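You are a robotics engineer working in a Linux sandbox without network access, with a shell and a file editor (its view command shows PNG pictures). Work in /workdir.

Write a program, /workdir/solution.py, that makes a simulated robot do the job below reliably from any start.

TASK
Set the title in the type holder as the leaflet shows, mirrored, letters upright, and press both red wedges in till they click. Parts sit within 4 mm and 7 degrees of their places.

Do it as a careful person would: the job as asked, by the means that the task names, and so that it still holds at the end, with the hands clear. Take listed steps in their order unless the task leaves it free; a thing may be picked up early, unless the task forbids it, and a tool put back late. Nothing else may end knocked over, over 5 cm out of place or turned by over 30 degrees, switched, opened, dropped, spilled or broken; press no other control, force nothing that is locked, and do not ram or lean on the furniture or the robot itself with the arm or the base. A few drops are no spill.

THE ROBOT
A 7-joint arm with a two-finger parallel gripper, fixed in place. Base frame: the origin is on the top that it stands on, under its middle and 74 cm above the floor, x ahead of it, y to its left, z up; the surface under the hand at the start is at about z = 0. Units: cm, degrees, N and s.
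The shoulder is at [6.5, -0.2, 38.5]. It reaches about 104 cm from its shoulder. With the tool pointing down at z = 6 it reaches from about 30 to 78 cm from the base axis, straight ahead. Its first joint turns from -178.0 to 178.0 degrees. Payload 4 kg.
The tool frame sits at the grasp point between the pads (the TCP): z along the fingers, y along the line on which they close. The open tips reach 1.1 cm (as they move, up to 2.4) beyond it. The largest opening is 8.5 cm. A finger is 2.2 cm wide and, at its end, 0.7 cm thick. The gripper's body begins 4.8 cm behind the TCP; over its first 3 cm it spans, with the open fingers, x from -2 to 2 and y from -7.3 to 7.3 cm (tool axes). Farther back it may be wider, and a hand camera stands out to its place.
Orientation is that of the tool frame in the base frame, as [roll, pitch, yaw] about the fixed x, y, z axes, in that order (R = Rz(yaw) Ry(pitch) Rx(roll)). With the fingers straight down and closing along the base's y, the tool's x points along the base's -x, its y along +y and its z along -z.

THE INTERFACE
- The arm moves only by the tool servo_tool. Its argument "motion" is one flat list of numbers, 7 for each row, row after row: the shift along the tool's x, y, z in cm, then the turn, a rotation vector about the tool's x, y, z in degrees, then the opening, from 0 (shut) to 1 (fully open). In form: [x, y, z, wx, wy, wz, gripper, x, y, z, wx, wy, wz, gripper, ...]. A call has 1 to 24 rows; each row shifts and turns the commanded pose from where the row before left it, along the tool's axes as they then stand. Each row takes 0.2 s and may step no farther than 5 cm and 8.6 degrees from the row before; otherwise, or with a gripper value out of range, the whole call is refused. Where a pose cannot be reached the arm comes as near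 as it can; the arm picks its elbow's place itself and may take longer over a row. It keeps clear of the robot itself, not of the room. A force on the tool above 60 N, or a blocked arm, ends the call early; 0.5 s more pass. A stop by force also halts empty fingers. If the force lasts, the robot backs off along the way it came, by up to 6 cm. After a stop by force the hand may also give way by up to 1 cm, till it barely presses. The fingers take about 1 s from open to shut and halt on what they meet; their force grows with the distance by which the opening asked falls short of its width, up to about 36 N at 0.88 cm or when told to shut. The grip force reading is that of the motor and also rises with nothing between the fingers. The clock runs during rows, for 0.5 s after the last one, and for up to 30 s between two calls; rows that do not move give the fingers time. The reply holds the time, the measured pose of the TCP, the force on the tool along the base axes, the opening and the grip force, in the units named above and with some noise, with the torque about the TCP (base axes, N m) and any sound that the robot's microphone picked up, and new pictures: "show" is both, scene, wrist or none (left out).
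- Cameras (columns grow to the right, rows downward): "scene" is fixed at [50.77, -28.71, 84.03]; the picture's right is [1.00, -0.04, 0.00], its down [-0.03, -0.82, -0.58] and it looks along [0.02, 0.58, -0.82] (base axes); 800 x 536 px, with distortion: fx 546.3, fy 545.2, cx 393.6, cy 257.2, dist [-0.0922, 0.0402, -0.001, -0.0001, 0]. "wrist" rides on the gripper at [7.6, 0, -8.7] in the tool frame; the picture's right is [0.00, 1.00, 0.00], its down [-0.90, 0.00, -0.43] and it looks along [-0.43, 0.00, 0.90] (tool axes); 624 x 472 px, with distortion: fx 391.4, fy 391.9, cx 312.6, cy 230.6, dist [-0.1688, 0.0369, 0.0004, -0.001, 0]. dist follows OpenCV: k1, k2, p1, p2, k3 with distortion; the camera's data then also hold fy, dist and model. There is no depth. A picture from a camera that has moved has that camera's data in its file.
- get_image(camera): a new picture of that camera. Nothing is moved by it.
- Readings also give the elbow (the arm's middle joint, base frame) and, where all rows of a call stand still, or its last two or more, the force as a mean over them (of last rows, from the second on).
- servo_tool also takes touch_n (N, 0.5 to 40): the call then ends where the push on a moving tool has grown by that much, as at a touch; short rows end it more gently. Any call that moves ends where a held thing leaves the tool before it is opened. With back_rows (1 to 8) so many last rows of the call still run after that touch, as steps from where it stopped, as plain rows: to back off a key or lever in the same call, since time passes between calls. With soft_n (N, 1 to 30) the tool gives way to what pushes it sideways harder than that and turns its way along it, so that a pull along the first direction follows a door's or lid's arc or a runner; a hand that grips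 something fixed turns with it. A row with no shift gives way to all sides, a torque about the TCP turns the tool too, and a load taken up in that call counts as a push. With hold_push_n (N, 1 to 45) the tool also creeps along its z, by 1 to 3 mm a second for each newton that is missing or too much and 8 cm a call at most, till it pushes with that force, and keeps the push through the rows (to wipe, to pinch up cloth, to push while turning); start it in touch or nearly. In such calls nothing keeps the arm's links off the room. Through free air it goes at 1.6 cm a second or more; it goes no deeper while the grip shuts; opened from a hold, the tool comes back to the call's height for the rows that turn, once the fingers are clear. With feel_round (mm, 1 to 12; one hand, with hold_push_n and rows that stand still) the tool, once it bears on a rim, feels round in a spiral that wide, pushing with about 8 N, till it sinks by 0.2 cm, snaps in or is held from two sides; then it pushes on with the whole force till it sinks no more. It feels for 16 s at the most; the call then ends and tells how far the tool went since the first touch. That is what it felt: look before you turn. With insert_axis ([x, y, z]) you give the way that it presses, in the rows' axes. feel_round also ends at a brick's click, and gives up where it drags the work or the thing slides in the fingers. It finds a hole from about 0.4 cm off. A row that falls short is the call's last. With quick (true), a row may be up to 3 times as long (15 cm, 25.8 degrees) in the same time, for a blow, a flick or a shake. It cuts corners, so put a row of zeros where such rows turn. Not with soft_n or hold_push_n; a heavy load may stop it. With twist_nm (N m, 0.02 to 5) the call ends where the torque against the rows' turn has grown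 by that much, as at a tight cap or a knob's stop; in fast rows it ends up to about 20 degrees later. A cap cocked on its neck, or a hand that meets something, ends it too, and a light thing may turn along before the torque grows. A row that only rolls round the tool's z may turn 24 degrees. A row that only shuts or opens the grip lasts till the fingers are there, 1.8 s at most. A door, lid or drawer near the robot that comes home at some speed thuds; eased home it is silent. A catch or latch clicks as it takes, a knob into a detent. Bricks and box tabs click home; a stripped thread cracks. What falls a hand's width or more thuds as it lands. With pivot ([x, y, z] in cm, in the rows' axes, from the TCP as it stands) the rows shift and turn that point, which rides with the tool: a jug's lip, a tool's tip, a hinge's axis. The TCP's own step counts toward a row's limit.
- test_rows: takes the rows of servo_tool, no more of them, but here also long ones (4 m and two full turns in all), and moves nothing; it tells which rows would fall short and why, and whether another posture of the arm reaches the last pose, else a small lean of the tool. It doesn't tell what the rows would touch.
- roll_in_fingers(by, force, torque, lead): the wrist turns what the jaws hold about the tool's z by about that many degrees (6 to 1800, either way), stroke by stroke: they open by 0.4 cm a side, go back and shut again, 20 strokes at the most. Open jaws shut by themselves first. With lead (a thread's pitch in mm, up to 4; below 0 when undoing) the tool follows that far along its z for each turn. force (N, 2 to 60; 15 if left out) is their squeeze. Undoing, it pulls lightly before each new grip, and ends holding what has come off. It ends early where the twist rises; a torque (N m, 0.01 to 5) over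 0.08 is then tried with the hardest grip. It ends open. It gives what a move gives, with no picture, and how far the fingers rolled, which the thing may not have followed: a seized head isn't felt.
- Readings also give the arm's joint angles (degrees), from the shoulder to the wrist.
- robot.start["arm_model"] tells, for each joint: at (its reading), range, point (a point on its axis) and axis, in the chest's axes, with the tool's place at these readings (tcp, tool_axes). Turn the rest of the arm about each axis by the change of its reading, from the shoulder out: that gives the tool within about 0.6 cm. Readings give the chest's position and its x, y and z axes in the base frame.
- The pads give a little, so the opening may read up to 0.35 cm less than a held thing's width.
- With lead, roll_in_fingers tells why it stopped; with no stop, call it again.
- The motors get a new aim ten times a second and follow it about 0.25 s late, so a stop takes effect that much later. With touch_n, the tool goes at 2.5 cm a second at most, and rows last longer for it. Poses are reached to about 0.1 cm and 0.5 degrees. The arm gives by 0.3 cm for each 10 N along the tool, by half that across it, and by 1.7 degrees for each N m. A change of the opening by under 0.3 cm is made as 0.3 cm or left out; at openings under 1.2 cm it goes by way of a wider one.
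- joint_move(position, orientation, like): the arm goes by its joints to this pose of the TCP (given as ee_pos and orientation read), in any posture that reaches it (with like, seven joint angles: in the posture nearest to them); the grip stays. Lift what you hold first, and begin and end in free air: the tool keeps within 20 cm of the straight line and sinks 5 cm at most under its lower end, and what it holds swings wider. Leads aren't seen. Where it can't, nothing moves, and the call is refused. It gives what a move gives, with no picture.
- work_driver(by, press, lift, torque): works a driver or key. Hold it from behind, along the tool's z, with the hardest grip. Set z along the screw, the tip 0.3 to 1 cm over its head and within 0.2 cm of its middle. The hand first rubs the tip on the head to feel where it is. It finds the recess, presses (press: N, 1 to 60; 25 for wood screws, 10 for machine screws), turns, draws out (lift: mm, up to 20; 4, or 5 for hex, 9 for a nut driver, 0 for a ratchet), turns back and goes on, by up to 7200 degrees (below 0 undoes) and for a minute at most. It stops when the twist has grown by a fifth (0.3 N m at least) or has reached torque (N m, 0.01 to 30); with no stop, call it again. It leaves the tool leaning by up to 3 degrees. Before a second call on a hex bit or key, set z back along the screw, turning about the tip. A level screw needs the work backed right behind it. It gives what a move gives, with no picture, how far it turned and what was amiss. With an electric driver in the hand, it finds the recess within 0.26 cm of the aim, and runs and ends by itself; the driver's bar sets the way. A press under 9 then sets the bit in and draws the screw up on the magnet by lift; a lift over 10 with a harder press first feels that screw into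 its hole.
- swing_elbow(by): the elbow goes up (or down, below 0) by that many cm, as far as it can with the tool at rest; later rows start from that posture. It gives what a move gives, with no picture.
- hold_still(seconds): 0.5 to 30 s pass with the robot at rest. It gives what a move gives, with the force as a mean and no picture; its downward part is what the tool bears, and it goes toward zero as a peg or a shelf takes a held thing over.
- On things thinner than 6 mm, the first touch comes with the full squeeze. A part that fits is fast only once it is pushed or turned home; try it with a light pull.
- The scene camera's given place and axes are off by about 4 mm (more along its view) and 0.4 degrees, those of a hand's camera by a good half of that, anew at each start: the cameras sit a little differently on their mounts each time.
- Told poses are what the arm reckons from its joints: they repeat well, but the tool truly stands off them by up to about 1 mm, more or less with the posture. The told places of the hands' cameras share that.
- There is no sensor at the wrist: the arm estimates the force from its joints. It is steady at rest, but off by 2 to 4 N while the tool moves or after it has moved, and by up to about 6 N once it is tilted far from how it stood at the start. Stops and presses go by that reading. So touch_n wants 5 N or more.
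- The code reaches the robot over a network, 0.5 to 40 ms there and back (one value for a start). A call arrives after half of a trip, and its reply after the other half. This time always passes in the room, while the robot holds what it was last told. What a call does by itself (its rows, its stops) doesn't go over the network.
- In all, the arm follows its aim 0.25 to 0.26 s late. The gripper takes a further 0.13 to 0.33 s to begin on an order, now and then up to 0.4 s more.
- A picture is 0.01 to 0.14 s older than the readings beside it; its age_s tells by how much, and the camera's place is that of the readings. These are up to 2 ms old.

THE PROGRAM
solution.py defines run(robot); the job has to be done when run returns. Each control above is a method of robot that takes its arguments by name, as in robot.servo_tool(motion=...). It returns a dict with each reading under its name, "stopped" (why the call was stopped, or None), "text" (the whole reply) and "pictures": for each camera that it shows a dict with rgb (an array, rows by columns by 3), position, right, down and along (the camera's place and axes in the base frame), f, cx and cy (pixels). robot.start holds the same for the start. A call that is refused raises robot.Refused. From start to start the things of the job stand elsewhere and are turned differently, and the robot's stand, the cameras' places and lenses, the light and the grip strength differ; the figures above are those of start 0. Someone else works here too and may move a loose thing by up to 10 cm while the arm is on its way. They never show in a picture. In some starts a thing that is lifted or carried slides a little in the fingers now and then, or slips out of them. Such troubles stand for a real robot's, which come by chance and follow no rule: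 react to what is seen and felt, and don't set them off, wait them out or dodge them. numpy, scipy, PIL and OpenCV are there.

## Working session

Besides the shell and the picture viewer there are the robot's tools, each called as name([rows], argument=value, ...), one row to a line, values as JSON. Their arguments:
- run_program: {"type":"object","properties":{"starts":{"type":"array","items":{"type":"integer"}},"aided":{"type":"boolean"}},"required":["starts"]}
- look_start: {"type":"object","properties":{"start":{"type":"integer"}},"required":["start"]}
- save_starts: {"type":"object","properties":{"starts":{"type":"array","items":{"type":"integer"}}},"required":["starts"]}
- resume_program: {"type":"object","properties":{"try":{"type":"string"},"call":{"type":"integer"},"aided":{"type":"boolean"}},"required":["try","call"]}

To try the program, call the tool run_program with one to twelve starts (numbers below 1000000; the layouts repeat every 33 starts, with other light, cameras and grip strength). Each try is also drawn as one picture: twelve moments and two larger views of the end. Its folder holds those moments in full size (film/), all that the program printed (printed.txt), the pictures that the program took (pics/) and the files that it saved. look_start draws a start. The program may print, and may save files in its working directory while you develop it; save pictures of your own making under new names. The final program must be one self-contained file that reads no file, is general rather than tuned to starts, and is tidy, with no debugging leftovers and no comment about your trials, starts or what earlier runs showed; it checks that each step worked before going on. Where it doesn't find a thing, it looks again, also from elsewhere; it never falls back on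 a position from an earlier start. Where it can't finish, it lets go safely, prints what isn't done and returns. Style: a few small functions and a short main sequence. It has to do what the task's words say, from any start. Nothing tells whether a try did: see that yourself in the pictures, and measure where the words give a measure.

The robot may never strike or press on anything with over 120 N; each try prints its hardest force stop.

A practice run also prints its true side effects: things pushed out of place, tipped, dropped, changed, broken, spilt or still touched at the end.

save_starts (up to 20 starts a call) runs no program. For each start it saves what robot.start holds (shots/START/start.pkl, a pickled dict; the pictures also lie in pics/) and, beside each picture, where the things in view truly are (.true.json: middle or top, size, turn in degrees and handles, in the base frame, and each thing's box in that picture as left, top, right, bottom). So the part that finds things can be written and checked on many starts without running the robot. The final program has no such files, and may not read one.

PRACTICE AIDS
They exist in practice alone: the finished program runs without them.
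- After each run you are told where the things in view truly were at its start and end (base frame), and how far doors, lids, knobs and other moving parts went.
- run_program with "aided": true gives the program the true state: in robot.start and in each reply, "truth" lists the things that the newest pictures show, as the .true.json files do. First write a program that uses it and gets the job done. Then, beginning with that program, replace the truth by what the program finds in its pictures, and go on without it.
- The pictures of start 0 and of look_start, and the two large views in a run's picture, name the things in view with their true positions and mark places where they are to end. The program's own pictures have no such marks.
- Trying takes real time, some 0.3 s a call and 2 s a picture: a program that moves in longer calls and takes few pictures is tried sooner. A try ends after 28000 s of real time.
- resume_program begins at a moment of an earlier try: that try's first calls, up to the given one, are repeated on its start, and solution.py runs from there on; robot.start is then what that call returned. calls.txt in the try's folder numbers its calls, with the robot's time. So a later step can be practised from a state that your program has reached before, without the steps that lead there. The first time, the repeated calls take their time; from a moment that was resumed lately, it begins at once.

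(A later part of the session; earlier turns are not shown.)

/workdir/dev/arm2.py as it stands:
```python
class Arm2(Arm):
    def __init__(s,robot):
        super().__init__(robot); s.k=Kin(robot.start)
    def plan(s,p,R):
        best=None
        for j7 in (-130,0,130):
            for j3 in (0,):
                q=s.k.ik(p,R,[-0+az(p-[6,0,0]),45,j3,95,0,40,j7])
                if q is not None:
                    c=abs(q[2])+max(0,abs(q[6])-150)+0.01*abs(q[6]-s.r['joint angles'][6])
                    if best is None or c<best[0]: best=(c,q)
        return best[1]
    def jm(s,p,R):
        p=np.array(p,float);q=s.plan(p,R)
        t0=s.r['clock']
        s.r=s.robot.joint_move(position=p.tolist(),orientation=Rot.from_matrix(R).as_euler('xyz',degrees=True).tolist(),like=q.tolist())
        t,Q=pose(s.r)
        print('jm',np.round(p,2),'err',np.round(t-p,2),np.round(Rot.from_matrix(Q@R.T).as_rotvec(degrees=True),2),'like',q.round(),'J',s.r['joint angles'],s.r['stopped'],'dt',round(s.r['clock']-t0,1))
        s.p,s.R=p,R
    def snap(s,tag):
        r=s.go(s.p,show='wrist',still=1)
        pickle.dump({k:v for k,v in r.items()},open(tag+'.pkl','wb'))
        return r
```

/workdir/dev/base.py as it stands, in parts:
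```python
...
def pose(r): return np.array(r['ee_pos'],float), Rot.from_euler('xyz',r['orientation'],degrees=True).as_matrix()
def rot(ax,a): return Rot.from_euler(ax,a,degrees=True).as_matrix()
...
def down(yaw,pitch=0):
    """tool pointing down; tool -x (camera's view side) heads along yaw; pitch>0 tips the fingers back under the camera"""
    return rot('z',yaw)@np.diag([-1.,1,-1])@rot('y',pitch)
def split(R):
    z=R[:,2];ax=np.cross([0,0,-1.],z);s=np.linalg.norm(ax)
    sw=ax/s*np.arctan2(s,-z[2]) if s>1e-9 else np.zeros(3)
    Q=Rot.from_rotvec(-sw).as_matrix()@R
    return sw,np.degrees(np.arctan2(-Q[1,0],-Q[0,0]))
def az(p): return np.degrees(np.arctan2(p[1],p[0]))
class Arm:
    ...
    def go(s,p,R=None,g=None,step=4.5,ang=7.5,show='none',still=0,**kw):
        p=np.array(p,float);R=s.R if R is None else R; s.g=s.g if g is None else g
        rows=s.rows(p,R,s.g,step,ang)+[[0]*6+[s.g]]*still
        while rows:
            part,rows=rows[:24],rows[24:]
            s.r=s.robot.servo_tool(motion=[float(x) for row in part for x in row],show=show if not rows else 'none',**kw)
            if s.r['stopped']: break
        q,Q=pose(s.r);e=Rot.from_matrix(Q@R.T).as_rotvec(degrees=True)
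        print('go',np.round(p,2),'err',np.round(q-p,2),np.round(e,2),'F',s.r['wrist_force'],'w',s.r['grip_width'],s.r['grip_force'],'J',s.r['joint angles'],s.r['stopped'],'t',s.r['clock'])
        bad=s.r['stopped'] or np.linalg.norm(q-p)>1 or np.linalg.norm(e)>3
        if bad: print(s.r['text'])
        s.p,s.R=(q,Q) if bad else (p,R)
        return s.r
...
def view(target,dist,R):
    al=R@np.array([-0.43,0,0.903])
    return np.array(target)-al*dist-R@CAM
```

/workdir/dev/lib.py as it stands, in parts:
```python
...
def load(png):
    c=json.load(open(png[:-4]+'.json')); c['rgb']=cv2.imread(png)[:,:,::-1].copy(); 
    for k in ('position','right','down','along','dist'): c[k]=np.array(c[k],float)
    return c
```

View /workdir/dev/m.png

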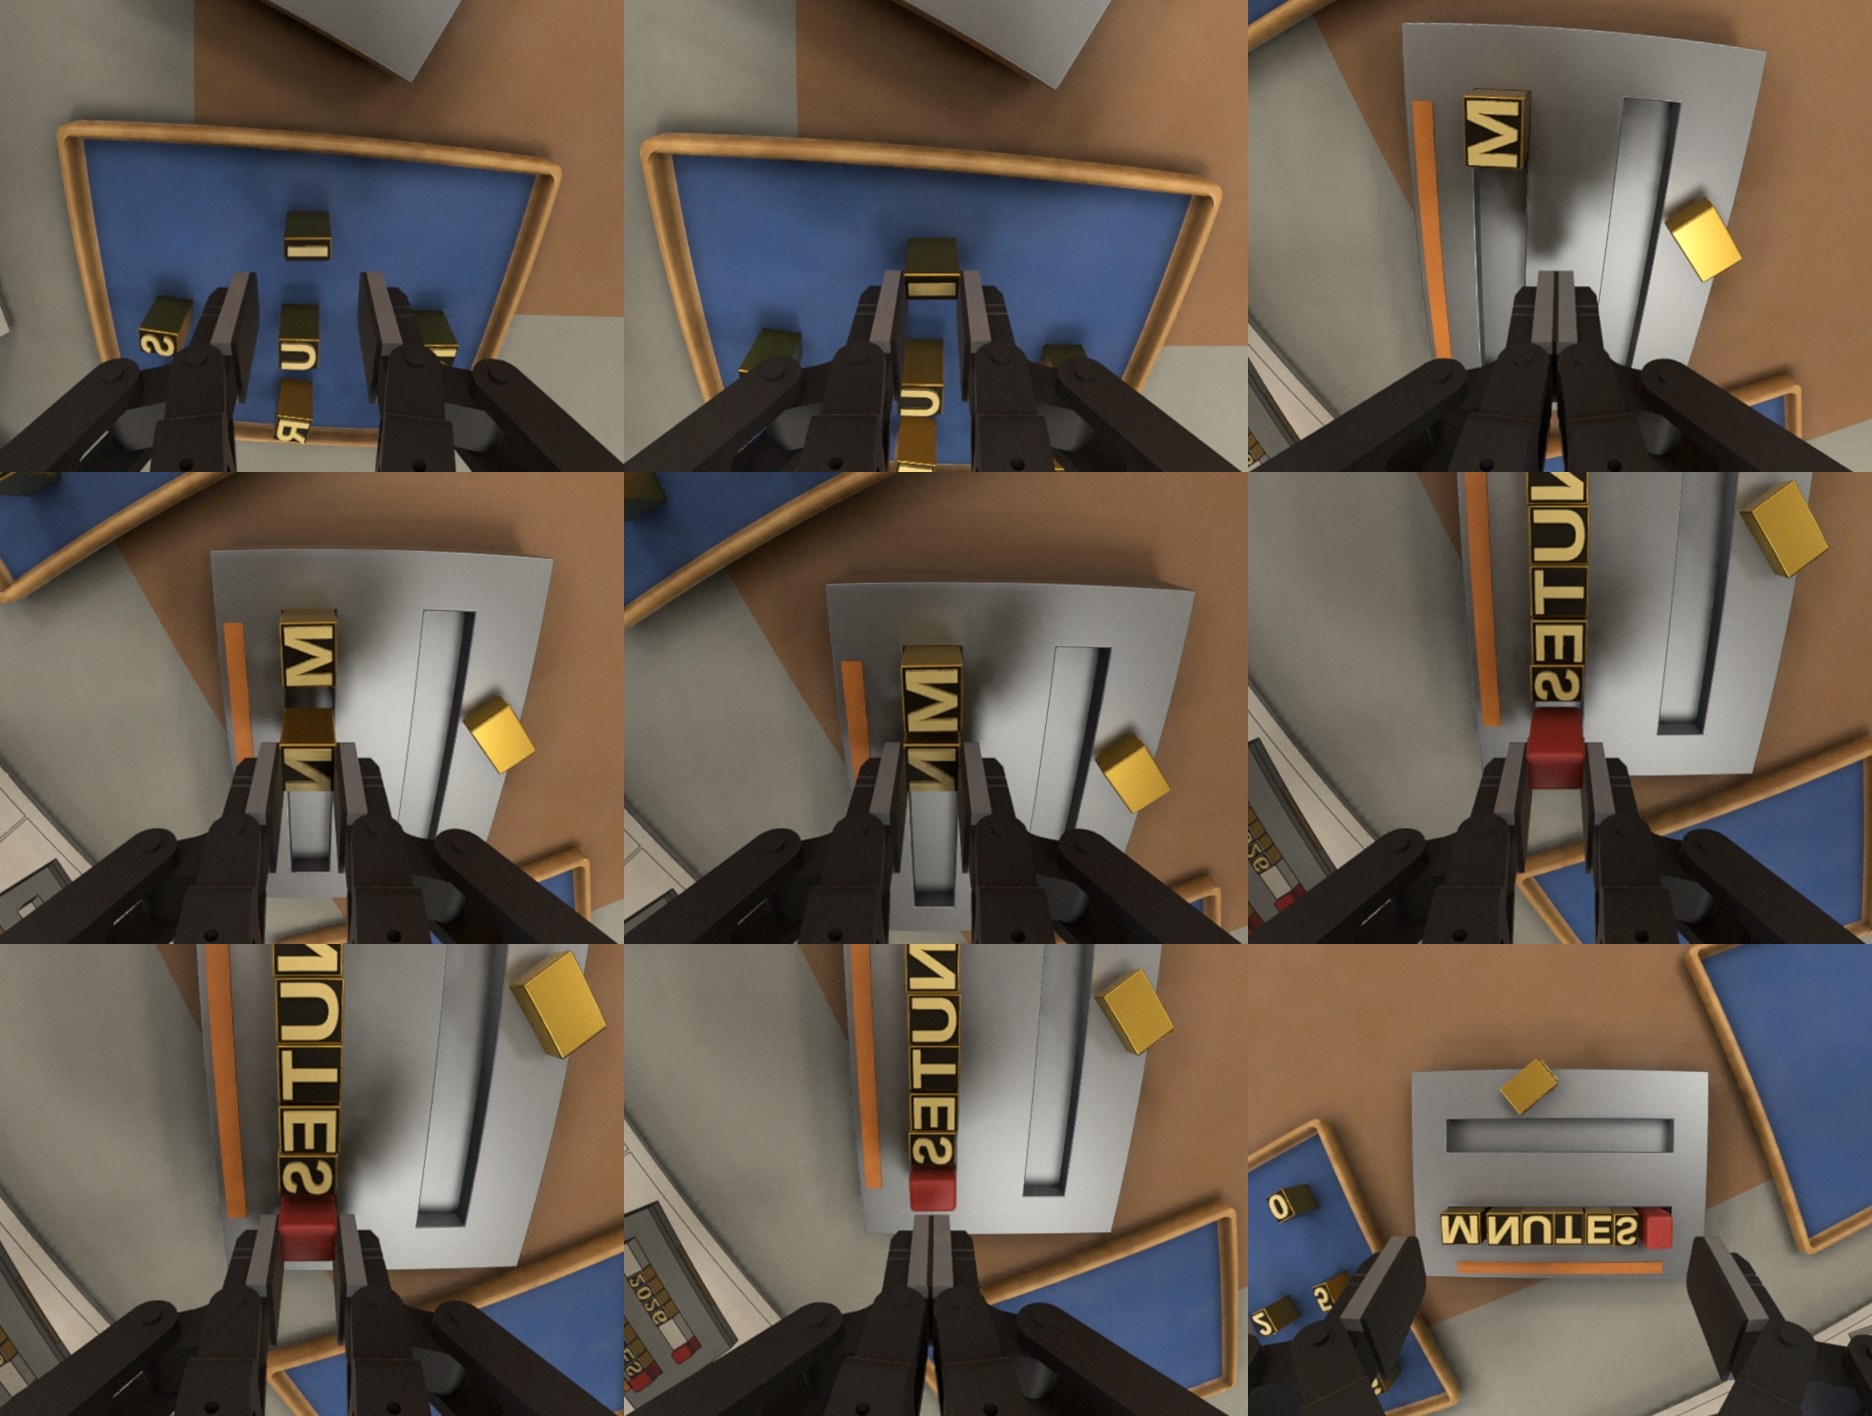

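```bash
cd /workdir; grep -n -B3 -A1 'held\|left the\|slip' runs/007_start0/printed.txt | cut -c1-330 | head -20; sed -n 13,26p runs/007_start0/printed.txt | cut -c1-200; grep -n -i 'sound\|click\|thud' runs/007_start0/printed.txt | cut -c1-200; tail -42 runs/007_start0/printed.txt | head -18 | cut -c1-250; python3 -c "
import pickle
for n in ('hov1','in7','rel7','clk'):
    d=pickle.load(open(f'runs/007_start0/{n}.pkl','rb')); print([l for l in d['text'].split('\n') if not l.startswith(('chest','joint','elbow','orient','wrist_t'))])
"
```

```text
29-go [40.2   8.56  4.78] err [0.02 0.02 0.01] [-0.02 -0.22 -0.1 ] F [1.2, 1.1, 0.8] w 1.81 35.3 J [12.7, 47.6, -1.6, 124.9, 9.6, 7.5, 34.6] None t 46.0
30-go [40.2   8.56  4.78] err [0.02 0.02 0.01] [-0.02 -0.22 -0.1 ] F [1.2, 1.2, 0.8] w 1.81 35.3 J [12.7, 47.6, -1.6, 124.9, 9.6, 7.5, 34.6] None t 46.9
31-go [40.2   8.56 13.78] err [ 0.03 -0.02  0.09] [ 0.06 -0.28 -0.2 ] F [0.9, 0.0, -0.5] w 1.81 36.1 J [9.4, 33.3, -6.0, 124.0, 8.6, 22.8, 35.5] None t 47.8
32:jm [52.16 25.39 14.68] err [-1.08 -2.96 -0.23] [-0.41  0.1   3.75] like [29. 46. -0. 89.  0. 45.  1.] J [26.3, 44.2, -0.4, 93.6, 0.9, 42.5, 5.8] the held thing left the tool; the commanded pose is now the measured one dt 2.4
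33-go [52.16 25.39  7.18] err [-1.16 -3.17 -0.33] [-0.41  0.1   3.75] F [-0.1, 0.4, 0.6] w 0.0 27.6 J [26.1, 52.3, -0.3, 94.8, 1.1, 33.2, 5.8] None t 51.5
go [54.08 26.46  4.68] err [0.03 0.03 1.11] [0.   0.   0.05] F [-0.3, 0.1, 0.8] w 1.81 35.5 J [28.7, 57.1, 0.0, 84.3, 0.0, 38.6, 0.6] stopped in row 8: the force on the tool changed by as much as was 
["joints allow a turn about the tool's z of: [220.0, -220.0]", 'chest position: [0.0, 0.0, 38.46]'] [ 5.0126014  2.7129404 -0.89     ]
go [54.11 26.49  5.79] err [0. 0. 0.] [0. 0. 0.] F [-0.2, 0.0, 0.9] w 1.81 36.4 J [28.7, 57.1, 0.0, 84.3, 0.0, 38.6, 0.6] None t 28.6
go [54.11 26.49  5.87] err [ 0.   -0.01 -0.02] [0. 0. 0.] F [0.3, -0.1, -0.8] w 1.81 35.7 J [28.7, 57.1, 0.0, 84.3, 0.0, 38.7, 0.6] None t 29.3
go [54.9  26.93  5.87] err [-0.54 -0.31  0.03] [-0.41  0.11  0.  ] F [-1.3, 0.6, -0.5] w 1.81 36.1 J [29.0, 57.4, 0.2, 83.2, 0.1, 39.7, 0.3] stopped in row 8: the force on the tool changed by as much 
slid to [ 5.29424616  2.70420957 -0.78      ] expected 5.375
go [54.36 26.62  5.9 ] err [ 0.03 -0.02 -0.07] [ 0.45  0.02 -0.  ] F [0.2, 0.0, -1.4] w 1.81 35.3 J [28.5, 57.4, -0.1, 83.6, -0.1, 39.1, 0.7] None t 32.5
go [54.36 26.62  5.9 ] err [ 0.   -0.02 -0.01] [ 0.45  0.02 -0.  ] F [0.5, 0.6, -0.7] w 2.79 0.1 J [28.5, 57.3, -0.1, 83.6, -0.1, 39.2, 0.7] None t 34.4
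go [54.36 26.62  8.9 ] err [ 0.01 -0.03 -0.01] [ 0.5  -0.07 -0.  ] F [0.4, 0.3, 0.3] w 2.79 0.1 J [28.5, 54.1, -0.2, 83.7, 0.0, 42.2, 0.7] None t 35.3
go [54.36 26.62  8.9 ] err [ 0.   -0.03 -0.05] [ 0.45  0.02 -0.  ] F [0.3, 0.3, 0.0] w 2.79 0.1 J [28.5, 54.2, -0.2, 83.6, 0.0, 42.3, 0.7] None t 36.3
[('type holder', array([-0.02, -0.04, -1.2 ]), 29.0, 0), ('letter m type', array([5.31, 2.71, 0.4 ]), 29.0, 0)]
go [54.36 26.62 15.9 ] err [-0.04 -0.13 -0.02] [ 0.5  -0.07 -0.  ] F [0.8, 0.7, -0.8] w 2.79 0.1 J [28.3, 47.4, -0.4, 82.4, 0.2, 50.2, 0.6] None t 37.2
jm [40.2   8.56 13.78] err [-0.   -0.03  0.06] [-0.02 -0.22 -0.1 ] like [ 11.  33.  -4. 124.   6.  23.  38.] J [9.8, 33.3, -5.4, 124.0, 7.7, 22.8, 36.4] None dt 2.6
go [40.2   8.56  7.28] err [ 0.02 -0.    0.  ] [ 0.03 -0.14 -0.1 ] F [0.3, -0.1, -0.6] w 3.4 0.1 J [12.0, 43.6, -2.6, 125.0, 9.3, 11.4, 34.9] None t 41.0
jm [44.53 21.11 14.88] err [-0.06 -0.01 -0.03] [ 0.05 -0.09  0.15] like [ 28.  38.  -0. 107.   0.  35.   1.] J [28.8, 38.0, 0.3, 107.2, -0.4, 34.7, 1.2] None dt 4.3
go [44.53 21.11  7.38] err [-0.06  0.03 -0.01] [ 0.05 -0.09  0.15] F [0.5, 0.2, 1.2] w 1.81 35.8 J [28.8, 47.3, 0.2, 108.5, -0.4, 24.1, 1.2] None t 229.9
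go [44.53 21.11  7.38] err [-0.05  0.03  0.01] [ 0.05 -0.09  0.15] F [0.4, 0.4, 1.2] w 1.81 35.4 J [28.7, 47.3, 0.2, 108.4, -0.4, 24.1, 1.2] None t 230.8
go [44.53 21.11  4.88] err [0.05 0.04 1.12] [ 0.05 -0.09  0.15] F [-0.4, 0.3, 1.7] w 1.81 36.1 J [28.7, 49.2, 0.2, 108.2, -0.4, 22.5, 1.2] stopped in row 8: the force on the tool changed by as much as was asked; the commanded pose now lies on the row
["joints allow a turn about the tool's z of: [240.0, -230.0]", 'chest position: [0.0, 0.0, 38.46]'] [-5.51152298  2.71037215 -0.88      ]
go [44.58 21.15  6.  ] err [-0.02 -0.01  0.  ] [0. 0. 0.] F [-0.1, 0.4, 1.3] w 1.81 35.6 J [28.7, 49.2, 0.2, 108.2, -0.4, 22.4, 1.2] None t 233.9
go [44.58 21.15  6.  ] err [-0.02 -0.01  0.  ] [0. 0. 0.] F [-0.3, 0.4, 0.9] w 2.79 0.0 J [28.7, 49.2, 0.2, 108.2, -0.4, 22.4, 1.2] None t 235.7
go [44.58 21.15  9.  ] err [-0.05 -0.01  0.01] [ 0.05 -0.09 -0.  ] F [1.1, 1.6, -1.8] w 2.79 0.1 J [28.7, 45.2, 0.2, 108.4, -0.3, 26.2, 1.1] None t 236.4
go [44.58 21.15  9.  ] err [-0.07 -0.01 -0.02] [0. 0. 0.] F [0.6, 1.3, -1.6] w 2.79 0.1 J [28.7, 45.3, 0.2, 108.3, -0.3, 26.3, 1.1] None t 237.4
[('type holder', array([-0.02, -0.04, -1.2 ]), 29.0, 0), ('locking wedge', array([-5.44,  2.76,  0.8 ]), 29.0, 0), ('locking wedge', array([36.26,  7.84, -1.7 ]), -16.0, 90)]
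go [44.58 21.15  9.  ] err [-0.07 -0.01 -0.03] [0. 0. 0.] F [0.5, 1.4, -1.5] w 0.0 29.4 J [28.7, 45.3, 0.2, 108.3, -0.3, 26.3, 1.1] None t 239.9
go [45.01 21.38  6.18] err [-0.11 -0.1   0.99] [-0.05  0.09  0.  ] F [-6.4, -4.0, 24.2] w 0.0 25.6 J [28.7, 47.9, 0.2, 107.4, -0.3, 24.8, 1.1] None t 243.4
clock: 243.4
ee_pos: [44.9, 21.28, 7.17]
orientation: [180.0, 0.0, 29.4]
wrist_force: [-6.4, -4.0, 24.2]
wrist_torque: [-0.36, 0.22, 0.1]
grip_width: 0.0
['clock: 52.5', 'ee_pos: [51.03, 22.24, 6.89]', 'wrist_force: [-0.1, 0.3, 0.6]', 'mean force: [-0.11, 0.33, 0.56]', 'grip_width: 0.0', 'grip_force: 27.8']
['clock: 233.9', 'ee_pos: [44.56, 21.14, 6.0]', 'wrist_force: [-0.1, 0.4, 1.3]', 'mean force: [-0.19, 0.41, 1.26]', 'grip_width: 1.81', 'grip_force: 35.6']
['clock: 237.4', 'ee_pos: [44.51, 21.14, 8.98]', 'wrist_force: [0.6, 1.3, -1.6]', 'mean force: [0.62, 1.32, -1.58]', 'grip_width: 2.79', 'grip_force: 0.1']
['clock: 246.2', 'ee_pos: [44.88, 21.31, 9.13]', 'wrist_force: [1.3, 0.9, -1.4]', 'mean force: [1.24, 0.87, -1.27]', 'grip_width: 0.0', 'grip_force: 28.8']
```

```bash
cd /workdir; cat dev/base.py dev/kin.py dev/arm2.py | sed "s/^        print('go'/        s.r['stopped'] and print('go'/; s/if bad: print(s.r\['text'\])/pass/; s/^        print('jm'/        s.r['stopped'] and print('jm'/" > solution.py; cat >> solution.py <<'E'
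def run(robot):
    a=Arm2(robot)
    a.go(a.p+[0,0,3])
    T={}
    for t in robot.start['truth']: T.setdefault(t['name'],[]).append(t)
    H=np.array([51.193,21.747,2.4]);hy=29.25;Hx=rot('z',hy)
    a.jm([45,20,34],down(200))
    for i,(c,pt) in enumerate((([38,5.5,3.3],15),([36,9,3.3],12),([39,1,3.3],12),([32,2.5,3.3],0),([63,39,3.3],25),([60,36,3.3],25))):
        R=down(235,pt);p=view(c,16,R)
        try: a.jm(p+[0,0,10],R);a.go(p);a.snap(f'gl{i}');a.go(p+[0,0,10])
        except TypeError: print('no',i)
    x=12.95/2
    for k,(n,w) in enumerate((('letter m type',2.2),('letter i type',1.0),('letter n type',1.8),('letter u type',1.7),('letter t type',1.6),('letter e type',1.5),('letter s type',1.4),('locking wedge',1.4))):
        t=T[n][0];top=t['foot_top_z'][1];h=t['size'][2];ex=rot('z',t['yaw'])[:,0]
        off=max(0,1.25-w/2);dep=1.3
        g=np.array([*t['centre'][:2],top-dep+2.38])-off*ex
        R=down(t['yaw']+180,0)
        a.g=3.4/8.5
        try: a.jm(g+[0,0,9],R)
        except TypeError:
            a.go(g+[0,0,9],R)
        a.go(g+[0,0,2.5],R,still=1)
        a.go(g,step=1,touch_n=8)
        a.go(g,g=0,still=6)
        a.go(g+[0,0,9])
        R=down(hy+180)
        gap=0.17 if k==7 else 0.4
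        P=lambda xx,zb: H+Hx@[xx-off,2.7,zb+h-dep+2.38]
        a.jm(P(x-w/2-gap,8),R)
        a.go(P(x-w/2-gap,0.5),still=2);a.snap(f'hov{k}')
        r=a.go(P(x-w/2-gap,-1.6),step=0.25,touch_n=6);print(n,a.r['grip_width'],(Hx.T@(pose(r)[0]-H))-[-off,0,h-dep+2.38])
        if k<7:
            r=a.go(P(x-w/2,-0.92),step=0.1,still=2);e=(Hx.T@(pose(r)[0]-H))-[-off,0,h-dep+2.38];print('slid to',e,'expected',x-w/2,Hx.T@r['mean force'])
        a.go(a.p,g=2.8/8.5,still=4)
        a.go(a.p+[0,0,3])
        if k==7:
            r=a.snap('rel');print([(u['name'],(Hx.T@(u['centre']-H)).round(2),u['yaw'],u['tilt']) for u in r['truth'] if u['name'] in (n,'type holder')])
            a.go(a.p,g=0,still=6)
            r=a.go(P(x-w/2-gap,-1.1)+Hx@[off,0,dep],step=0.5)
            for j in range(10):
                r=a.go(a.p-[0,0,0.2],still=2);print(r['ee_pos'],r['mean force'],{k:v for k,v in r.items() if 'sound' in k or 'hear' in k},[l for l in r['text'].split('\n') if 'click' in l])
                if r['stopped'] or r['mean force'][2]>50: break
            a.go(a.p+[0,0,5]);r=a.snap(f'clk')
            print([(u['name'],(Hx.T@(u['centre']-H)).round(2).tolist(),u['yaw'],u['tilt'],u['foot_top_z']) for u in r['truth'] if 'letter' in u['name'] or 'wedge' in u['name']])
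        a.go(a.p+[0,0,7])
        x-=w
    R=down(hy+90,20)
    a.g=1
    a.jm(view(H,22,R),R);a.go(view(H+Hx@[0,2.7,1.8],15,R));a.snap('end')
E
```

```text
(no output)
```

run_program(starts=[0], aided=true)

```text
start 0: the program ran to its end; ended at 262 s after 147 calls; force stops 0; side effects: none; picture: runs/008_start0/film.png
truly, at the start (base frame, cm): type holder middle [51.2, 21.7, 1.2], turned 29.0 degrees; letter m type middle [35.6, 12.9, 1.9], turned 55.0 degrees; letter i type middle [40.6, 9.2, 1.9], turned 58.0 degrees; letter n type middle [42.4, 1.3, 1.9], turned 55.0 degrees; letter u type middle [37.5, 5.1, 1.9], turned 56.0 degrees; letter t type middle [29.4, 4.6, 1.9], turned 58.0 degrees; letter e type middle [39.3, -2.8, 1.9], turned 49.0 degrees; letter s type middle [32.5, 8.8, 1.9], turned 49.0 degrees; spacer block middle [58.3, 43.2, 1.8], turned 56.0 degrees; figure two type middle [61.4, 47.3, 1.9], turned 58.0 degrees; figure zero type middle [65.1, 31.6, 1.9], turned 56.0 degrees; figure two type middle [63.3, 39.5, 1.9], turned 55.0 degrees; figure six type middle [55.2, 39.0, 1.9], turned 47.0 degrees; spacer block middle [66.4, 43.6, 1.8], turned 47.0 degrees; locking wedge middle [68.2, 35.7, 2.2], turned 53.0 degrees; locking wedge middle [79.0, 46.3, 0.7], turned -16.0 degrees
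truly, at the end (base frame, cm): type holder middle [51.2, 21.7, 1.2], turned 29.0 degrees; letter m type middle [36.6, 13.3, 1.9], turned 60.0 degrees; letter i type middle [53.1, 25.9, 2.8], turned 29.0 degrees; letter n type middle [43.6, -1.1, 1.4], turned 54.0 degrees; letter u type middle [44.3, 14.5, 1.7], turned 16.0 degrees; letter t type middle [48.9, 23.6, 2.8], turned 29.0 degrees; letter e type middle [47.6, 22.8, 2.8], turned 29.0 degrees; letter s type middle [46.4, 22.1, 2.8], turned 29.0 degrees; spacer block middle [58.3, 43.2, 1.8], turned 56.0 degrees; figure two type middle [61.4, 47.3, 1.9], turned 58.0 degrees; figure zero type middle [65.1, 31.6, 1.9], turned 56.0 degrees; figure two type middle [63.3, 39.5, 1.9], turned 55.0 degrees; figure six type middle [55.2, 39.0, 1.9], turned 47.0 degrees; spacer block middle [66.4, 43.6, 1.8], turned 47.0 degrees; locking wedge middle [44.9, 21.3, 3.1], turned 29.0 degrees; locking wedge middle [79.0, 46.3, 0.7], turned -16.0 degrees
2.4   4.68] err [-0.01  0.03  0.59] [-0.05  0.09 -0.15] F [-0.1, 0.9, 1.6] w 1.81 35.6 J [28.6, 51.7, 0.0, 102.7, 0.0, 25.7, 0.5] stopped in row 9: the force on the tool changed by as much as was asked; the commanded pose now lies on the row's line, as far along as the tool got t 185.6
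letter e type 1.81 [-2.97297177  2.72776925 -1.01      ]
slid to [-2.57406378  2.64190649 -0.91      ] expected -2.5750000000000006 [-0.60899752  0.57028241 -1.21      ]
go [45.53 21.67  4.68] err [-0.    0.03  0.6 ] [ 0.01 -0.22 -0.05] F [-0.1, -0.1, 1.2] w 1.81 36.0 J [29.0, 50.7, 0.5, 106.0, -0.8, 23.1, 1.3] stopped in row 9: the force on the tool changed by as much as was asked; the commanded pose now lies on the row's line, as far along as the tool got t 206.8
letter s type 1.81 [-4.41391009  2.72605478 -1.        ]
slid to [-4.08584924  2.65694558 -0.92      ] expected -4.025 [-1.22392871  1.10950372 -0.42      ]
go [44.51 21.1   5.28] err [ 0.01 -0.01  1.01] [-0.04 -0.14  0.05] F [0.1, -0.3, 1.8] w 1.81 35.8 J [28.9, 48.8, 0.5, 108.3, -0.8, 22.8, 1.4] stopped in row 8: the force on the tool changed by as much as was asked; the commanded pose now lies on the row's line, as far along as the tool got t 231.3
locking wedge 1.81 [-5.59319001  2.68733967 -0.59      ]
[('type holder', array([-0.02, -0.04, -1.2 ]), 29.0, 0), ('locking wedge', array([-5.71,  2.68,  0.8 ]), 29.0, 0), ('locking wedge', array([36.26,  7.84, -1.7 ]), -16.0, 90)]
[45.07, 21.47, 7.3] [-2.08, -0.54, 8.88] {} []
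[45.07, 21.43, 7.29] [-2.99, -0.6, 13.1] {} []
[45.06, 21.45, 7.28] [-3.06, -0.75, 16.95] {} []
[45.06, 21.46, 7.28] [-3.83, -1.32, 21.13] {} []
[45.03, 21.45, 7.18] [-5.18, -2.27, 25.44] {'heard': 'snap'} []
[45.04, 21.45, 7.18] [-6.73, -2.43, 29.56] {} []
[45.05, 21.46, 7.18] [-7.74, -3.01, 33.87] {} []
[45.05, 21.46, 7.17] [-8.78, -3.63, 38.13] {} []
[45.06, 21.46, 7.17] [-9.79, -4.23, 42.48] {} []
[45.06, 21.46, 7.17] [-10.79, -4.78, 46.76] {} []
[('letter m type', [-16.86, -0.24, -0.5], 60.0, 0, [0.5, 3.3]), ('letter i type', [3.69, 2.69, 0.4], 29.0, 0, [1.4, 4.2]), ('letter n type', [-17.79, -16.22, -1.0], 54.0, 90, [0.5, 2.3]), ('letter u type', [-9.56, -2.95, -0.7], 16.0, 32, [0.0, 3.5]), ('letter t type', [-1.1, 2.74, 0.4], 29.0, 0, [1.4, 4.2]), ('letter e type', [-2.62, 2.67, 0.4], 29.0, 0, [1.4, 4.2]), ('letter s type', [-4.01, 2.65, 0.4], 29.0, 0, [1.4, 4.2]), ('locking wedge', [-5.71, 2.68, 0.7], 29.0, 0, [1.4, 4.8]), ('locking wedge', [36.26, 7.84, -1.7], -16.0, 90, [0.0, 1.4])]
```

```bash
cd /workdir; sed -E 's/J \[[^]]*\]//; s/stopped in row ([0-9]+): the force on the tool changed.*/touch/' runs/008_start0/printed.txt | grep -v 'touch$' | cut -c1-900
```

```text
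go [35.51 12.78 13.38] err [ 0.03 -0.06  0.04] [ 0.02 -0.14  0.1 ] F [-0.9, -0.4, -0.7] w 0.0 29.3  stopped in row 2: the held thing left the tool; the commanded pose is now the measured one t 55.9
letter m type 0.0 [ 5.0202789   2.68571806 -1.58      ]
slid to [ 5.36614077  2.70979214 -0.91      ] expected 5.375 [-0.38983192  0.18393225 -1.39      ]
letter i type 1.81 [ 3.40481191  2.70007254 -0.99      ]
slid to [ 3.72240398  2.69413299 -0.94      ] expected 3.7749999999999995 [-0.40030657 -0.03942907 -0.53      ]
go [42.2   1.01 13.38] err [-0.02 -0.    0.04] [-0.06 -0.08  0.  ] F [0.7, 0.7, -0.5] w 0.0 25.1  stopped in row 2: the held thing left the tool; the commanded pose is now the measured one t 100.2
letter n type 0.0 [ 2.0003823   2.66658888 -1.57      ]
slid to [ 2.42407247  2.72730662 -0.79      ] expected 2.3749999999999996 [-1.04630472  0.21919494 -1.78      ]
jm [49.72 24.02 14.28] err [-1.13 -4.01 -0.34] [-0.41  0.1   4.15] like [29. 44. -0. 95.  0. 41.  1.]  the held thing left the tool; the commanded pose is now the measured one dt 2.4
letter u type 0.0 [ 0.3228226   2.77446601 -1.57      ]
slid to [ 0.75139898  2.84390871 -0.83      ] expected 0.6249999999999994 [-0.23523455 -0.33817851 -1.86      ]
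letter t type 1.81 [-1.39522538  2.68725163 -0.95      ]
slid to [-1.09403576  2.71342064 -0.9       ] expected -1.0250000000000006 [-0.67460147  0.98524761 -0.77      ]
letter e type 1.81 [-2.97297177  2.72776925 -1.01      ]
slid to [-2.57406378  2.64190649 -0.91      ] expected -2.5750000000000006 [-0.60899752  0.57028241 -1.21      ]
letter s type 1.81 [-4.41391009  2.72605478 -1.        ]
slid to [-4.08584924  2.65694558 -0.92      ] expected -4.025 [-1.22392871  1.10950372 -0.42      ]
locking wedge 1.81 [-5.59319001  2.68733967 -0.59      ]
[('type holder', array([-0.02, -0.04, -1.2 ]), 29.0, 0), ('locking wedge', array([-5.71,  2.68,  0.8 ]), 29.0, 0), ('locking wedge', array([36.26,  7.84, -1.7 ]), -16.0, 90)]
[45.07, 21.47, 7.3] [-2.08, -0.54, 8.88] {} []
[45.07, 21.43, 7.29] [-2.99, -0.6, 13.1] {} []
[45.06, 21.45, 7.28] [-3.06, -0.75, 16.95] {} []
[45.06, 21.46, 7.28] [-3.83, -1.32, 21.13] {} []
[45.03, 21.45, 7.18] [-5.18, -2.27, 25.44] {'heard': 'snap'} []
[45.04, 21.45, 7.18] [-6.73, -2.43, 29.56] {} []
[45.05, 21.46, 7.18] [-7.74, -3.01, 33.87] {} []
[45.05, 21.46, 7.17] [-8.78, -3.63, 38.13] {} []
[45.06, 21.46, 7.17] [-9.79, -4.23, 42.48] {} []
[45.06, 21.46, 7.17] [-10.79, -4.78, 46.76] {} []
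[('letter m type', [-16.86, -0.24, -0.5], 60.0, 0, [0.5, 3.3]), ('letter i type', [3.69, 2.69, 0.4], 29.0, 0, [1.4, 4.2]), ('letter n type', [-17.79, -16.22, -1.0], 54.0, 90, [0.5, 2.3]), ('letter u type', [-9.56, -2.95, -0.7], 16.0, 32, [0.0, 3.5]), ('letter t type', [-1.1, 2.74, 0.4], 29.0, 0, [1.4, 4.2]), ('letter e type', [-2.62, 2.67, 0.4], 29.0, 0, [1.4, 4.2]), ('letter s type', [-4.01, 2.65, 0.4], 29.0, 0, [1.4, 4.2]), ('locking wedge', [-5.71, 2.68, 0.7], 29.0, 0, [1.4, 4.8]), ('locking wedge', [36.26, 7.84, -1.7], -16.0, 90, [0.0, 1.4])]
```

```bash
cd /workdir; cat dev/base.py dev/kin.py dev/arm2.py | sed "s/^        print('go'/        0 and print('go'/; s/if bad: print(s.r\['text'\])/pass/; s/^        print('jm'/        0 and print('jm'/" > solution.py; cat >> solution.py <<'E'
def run(robot):
    a=Arm2(robot)
    a.go(a.p+[0,0,34-a.p[2]])
    T=[t for t in robot.start['truth'] if ' type' in t['name'] and 27<np.hypot(t['centre'][0]-6,t['centre'][1])<67]
    H=np.array(robot.start['truth'][0]['centre'])
    a.jm([H[0],H[1],34],down(az(H)+180))
    for k,t in enumerate(T):
        gentle=k%2
        def rel():
            L=[u for u in a.r.get('truth',[]) if u['name']==t['name']]
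            if not L: return None
            p,R=pose(a.r);u=min(L,key=lambda u:np.linalg.norm(u['centre']-p))
            return (R.T@(u['centre']-p)).round(1).tolist(),u['tilt']
        top=t['foot_top_z'][1];g=np.array([*t['centre'][:2],top-1.3+2.38]);R=down(t['yaw']+180,0)
        a.g=3.4/8.5
        try: a.jm(g+[0,0,12],R)
        except TypeError: continue
        a.go(g+[0,0,2.5],R,still=1)
        a.go(g,step=1,touch_n=8)
        a.go(g,g=1.3/8.5 if gentle else 0,still=6,show='wrist')
        log=[t['name'],'gentle' if gentle else 'brisk',a.r['grip_force'],rel()]
        st=1.0 if gentle else 4.5
        for n,p in (('up',g+[0,0,6]),('out',np.r_[H[:2],g[2]+6]),('back',g+[0,0,6]),('down',g+[0,0,0.1])):
            t0=a.r['clock'];a.go(p,step=st*(2 if gentle and n in('out','back') else 1),show='wrist' if n=='back' else 'none')
            log+=[n,rel()]
            if a.r['stopped']: log+=[a.r['stopped'][:50],round(a.r['clock']-t0,1),a.r.get('heard')];break
        print(round(a.r['clock']),*log)
        a.go(a.p,g=3/8.5,still=4);a.go([*a.p[:2],16])
E
```

```text
(no output)
```

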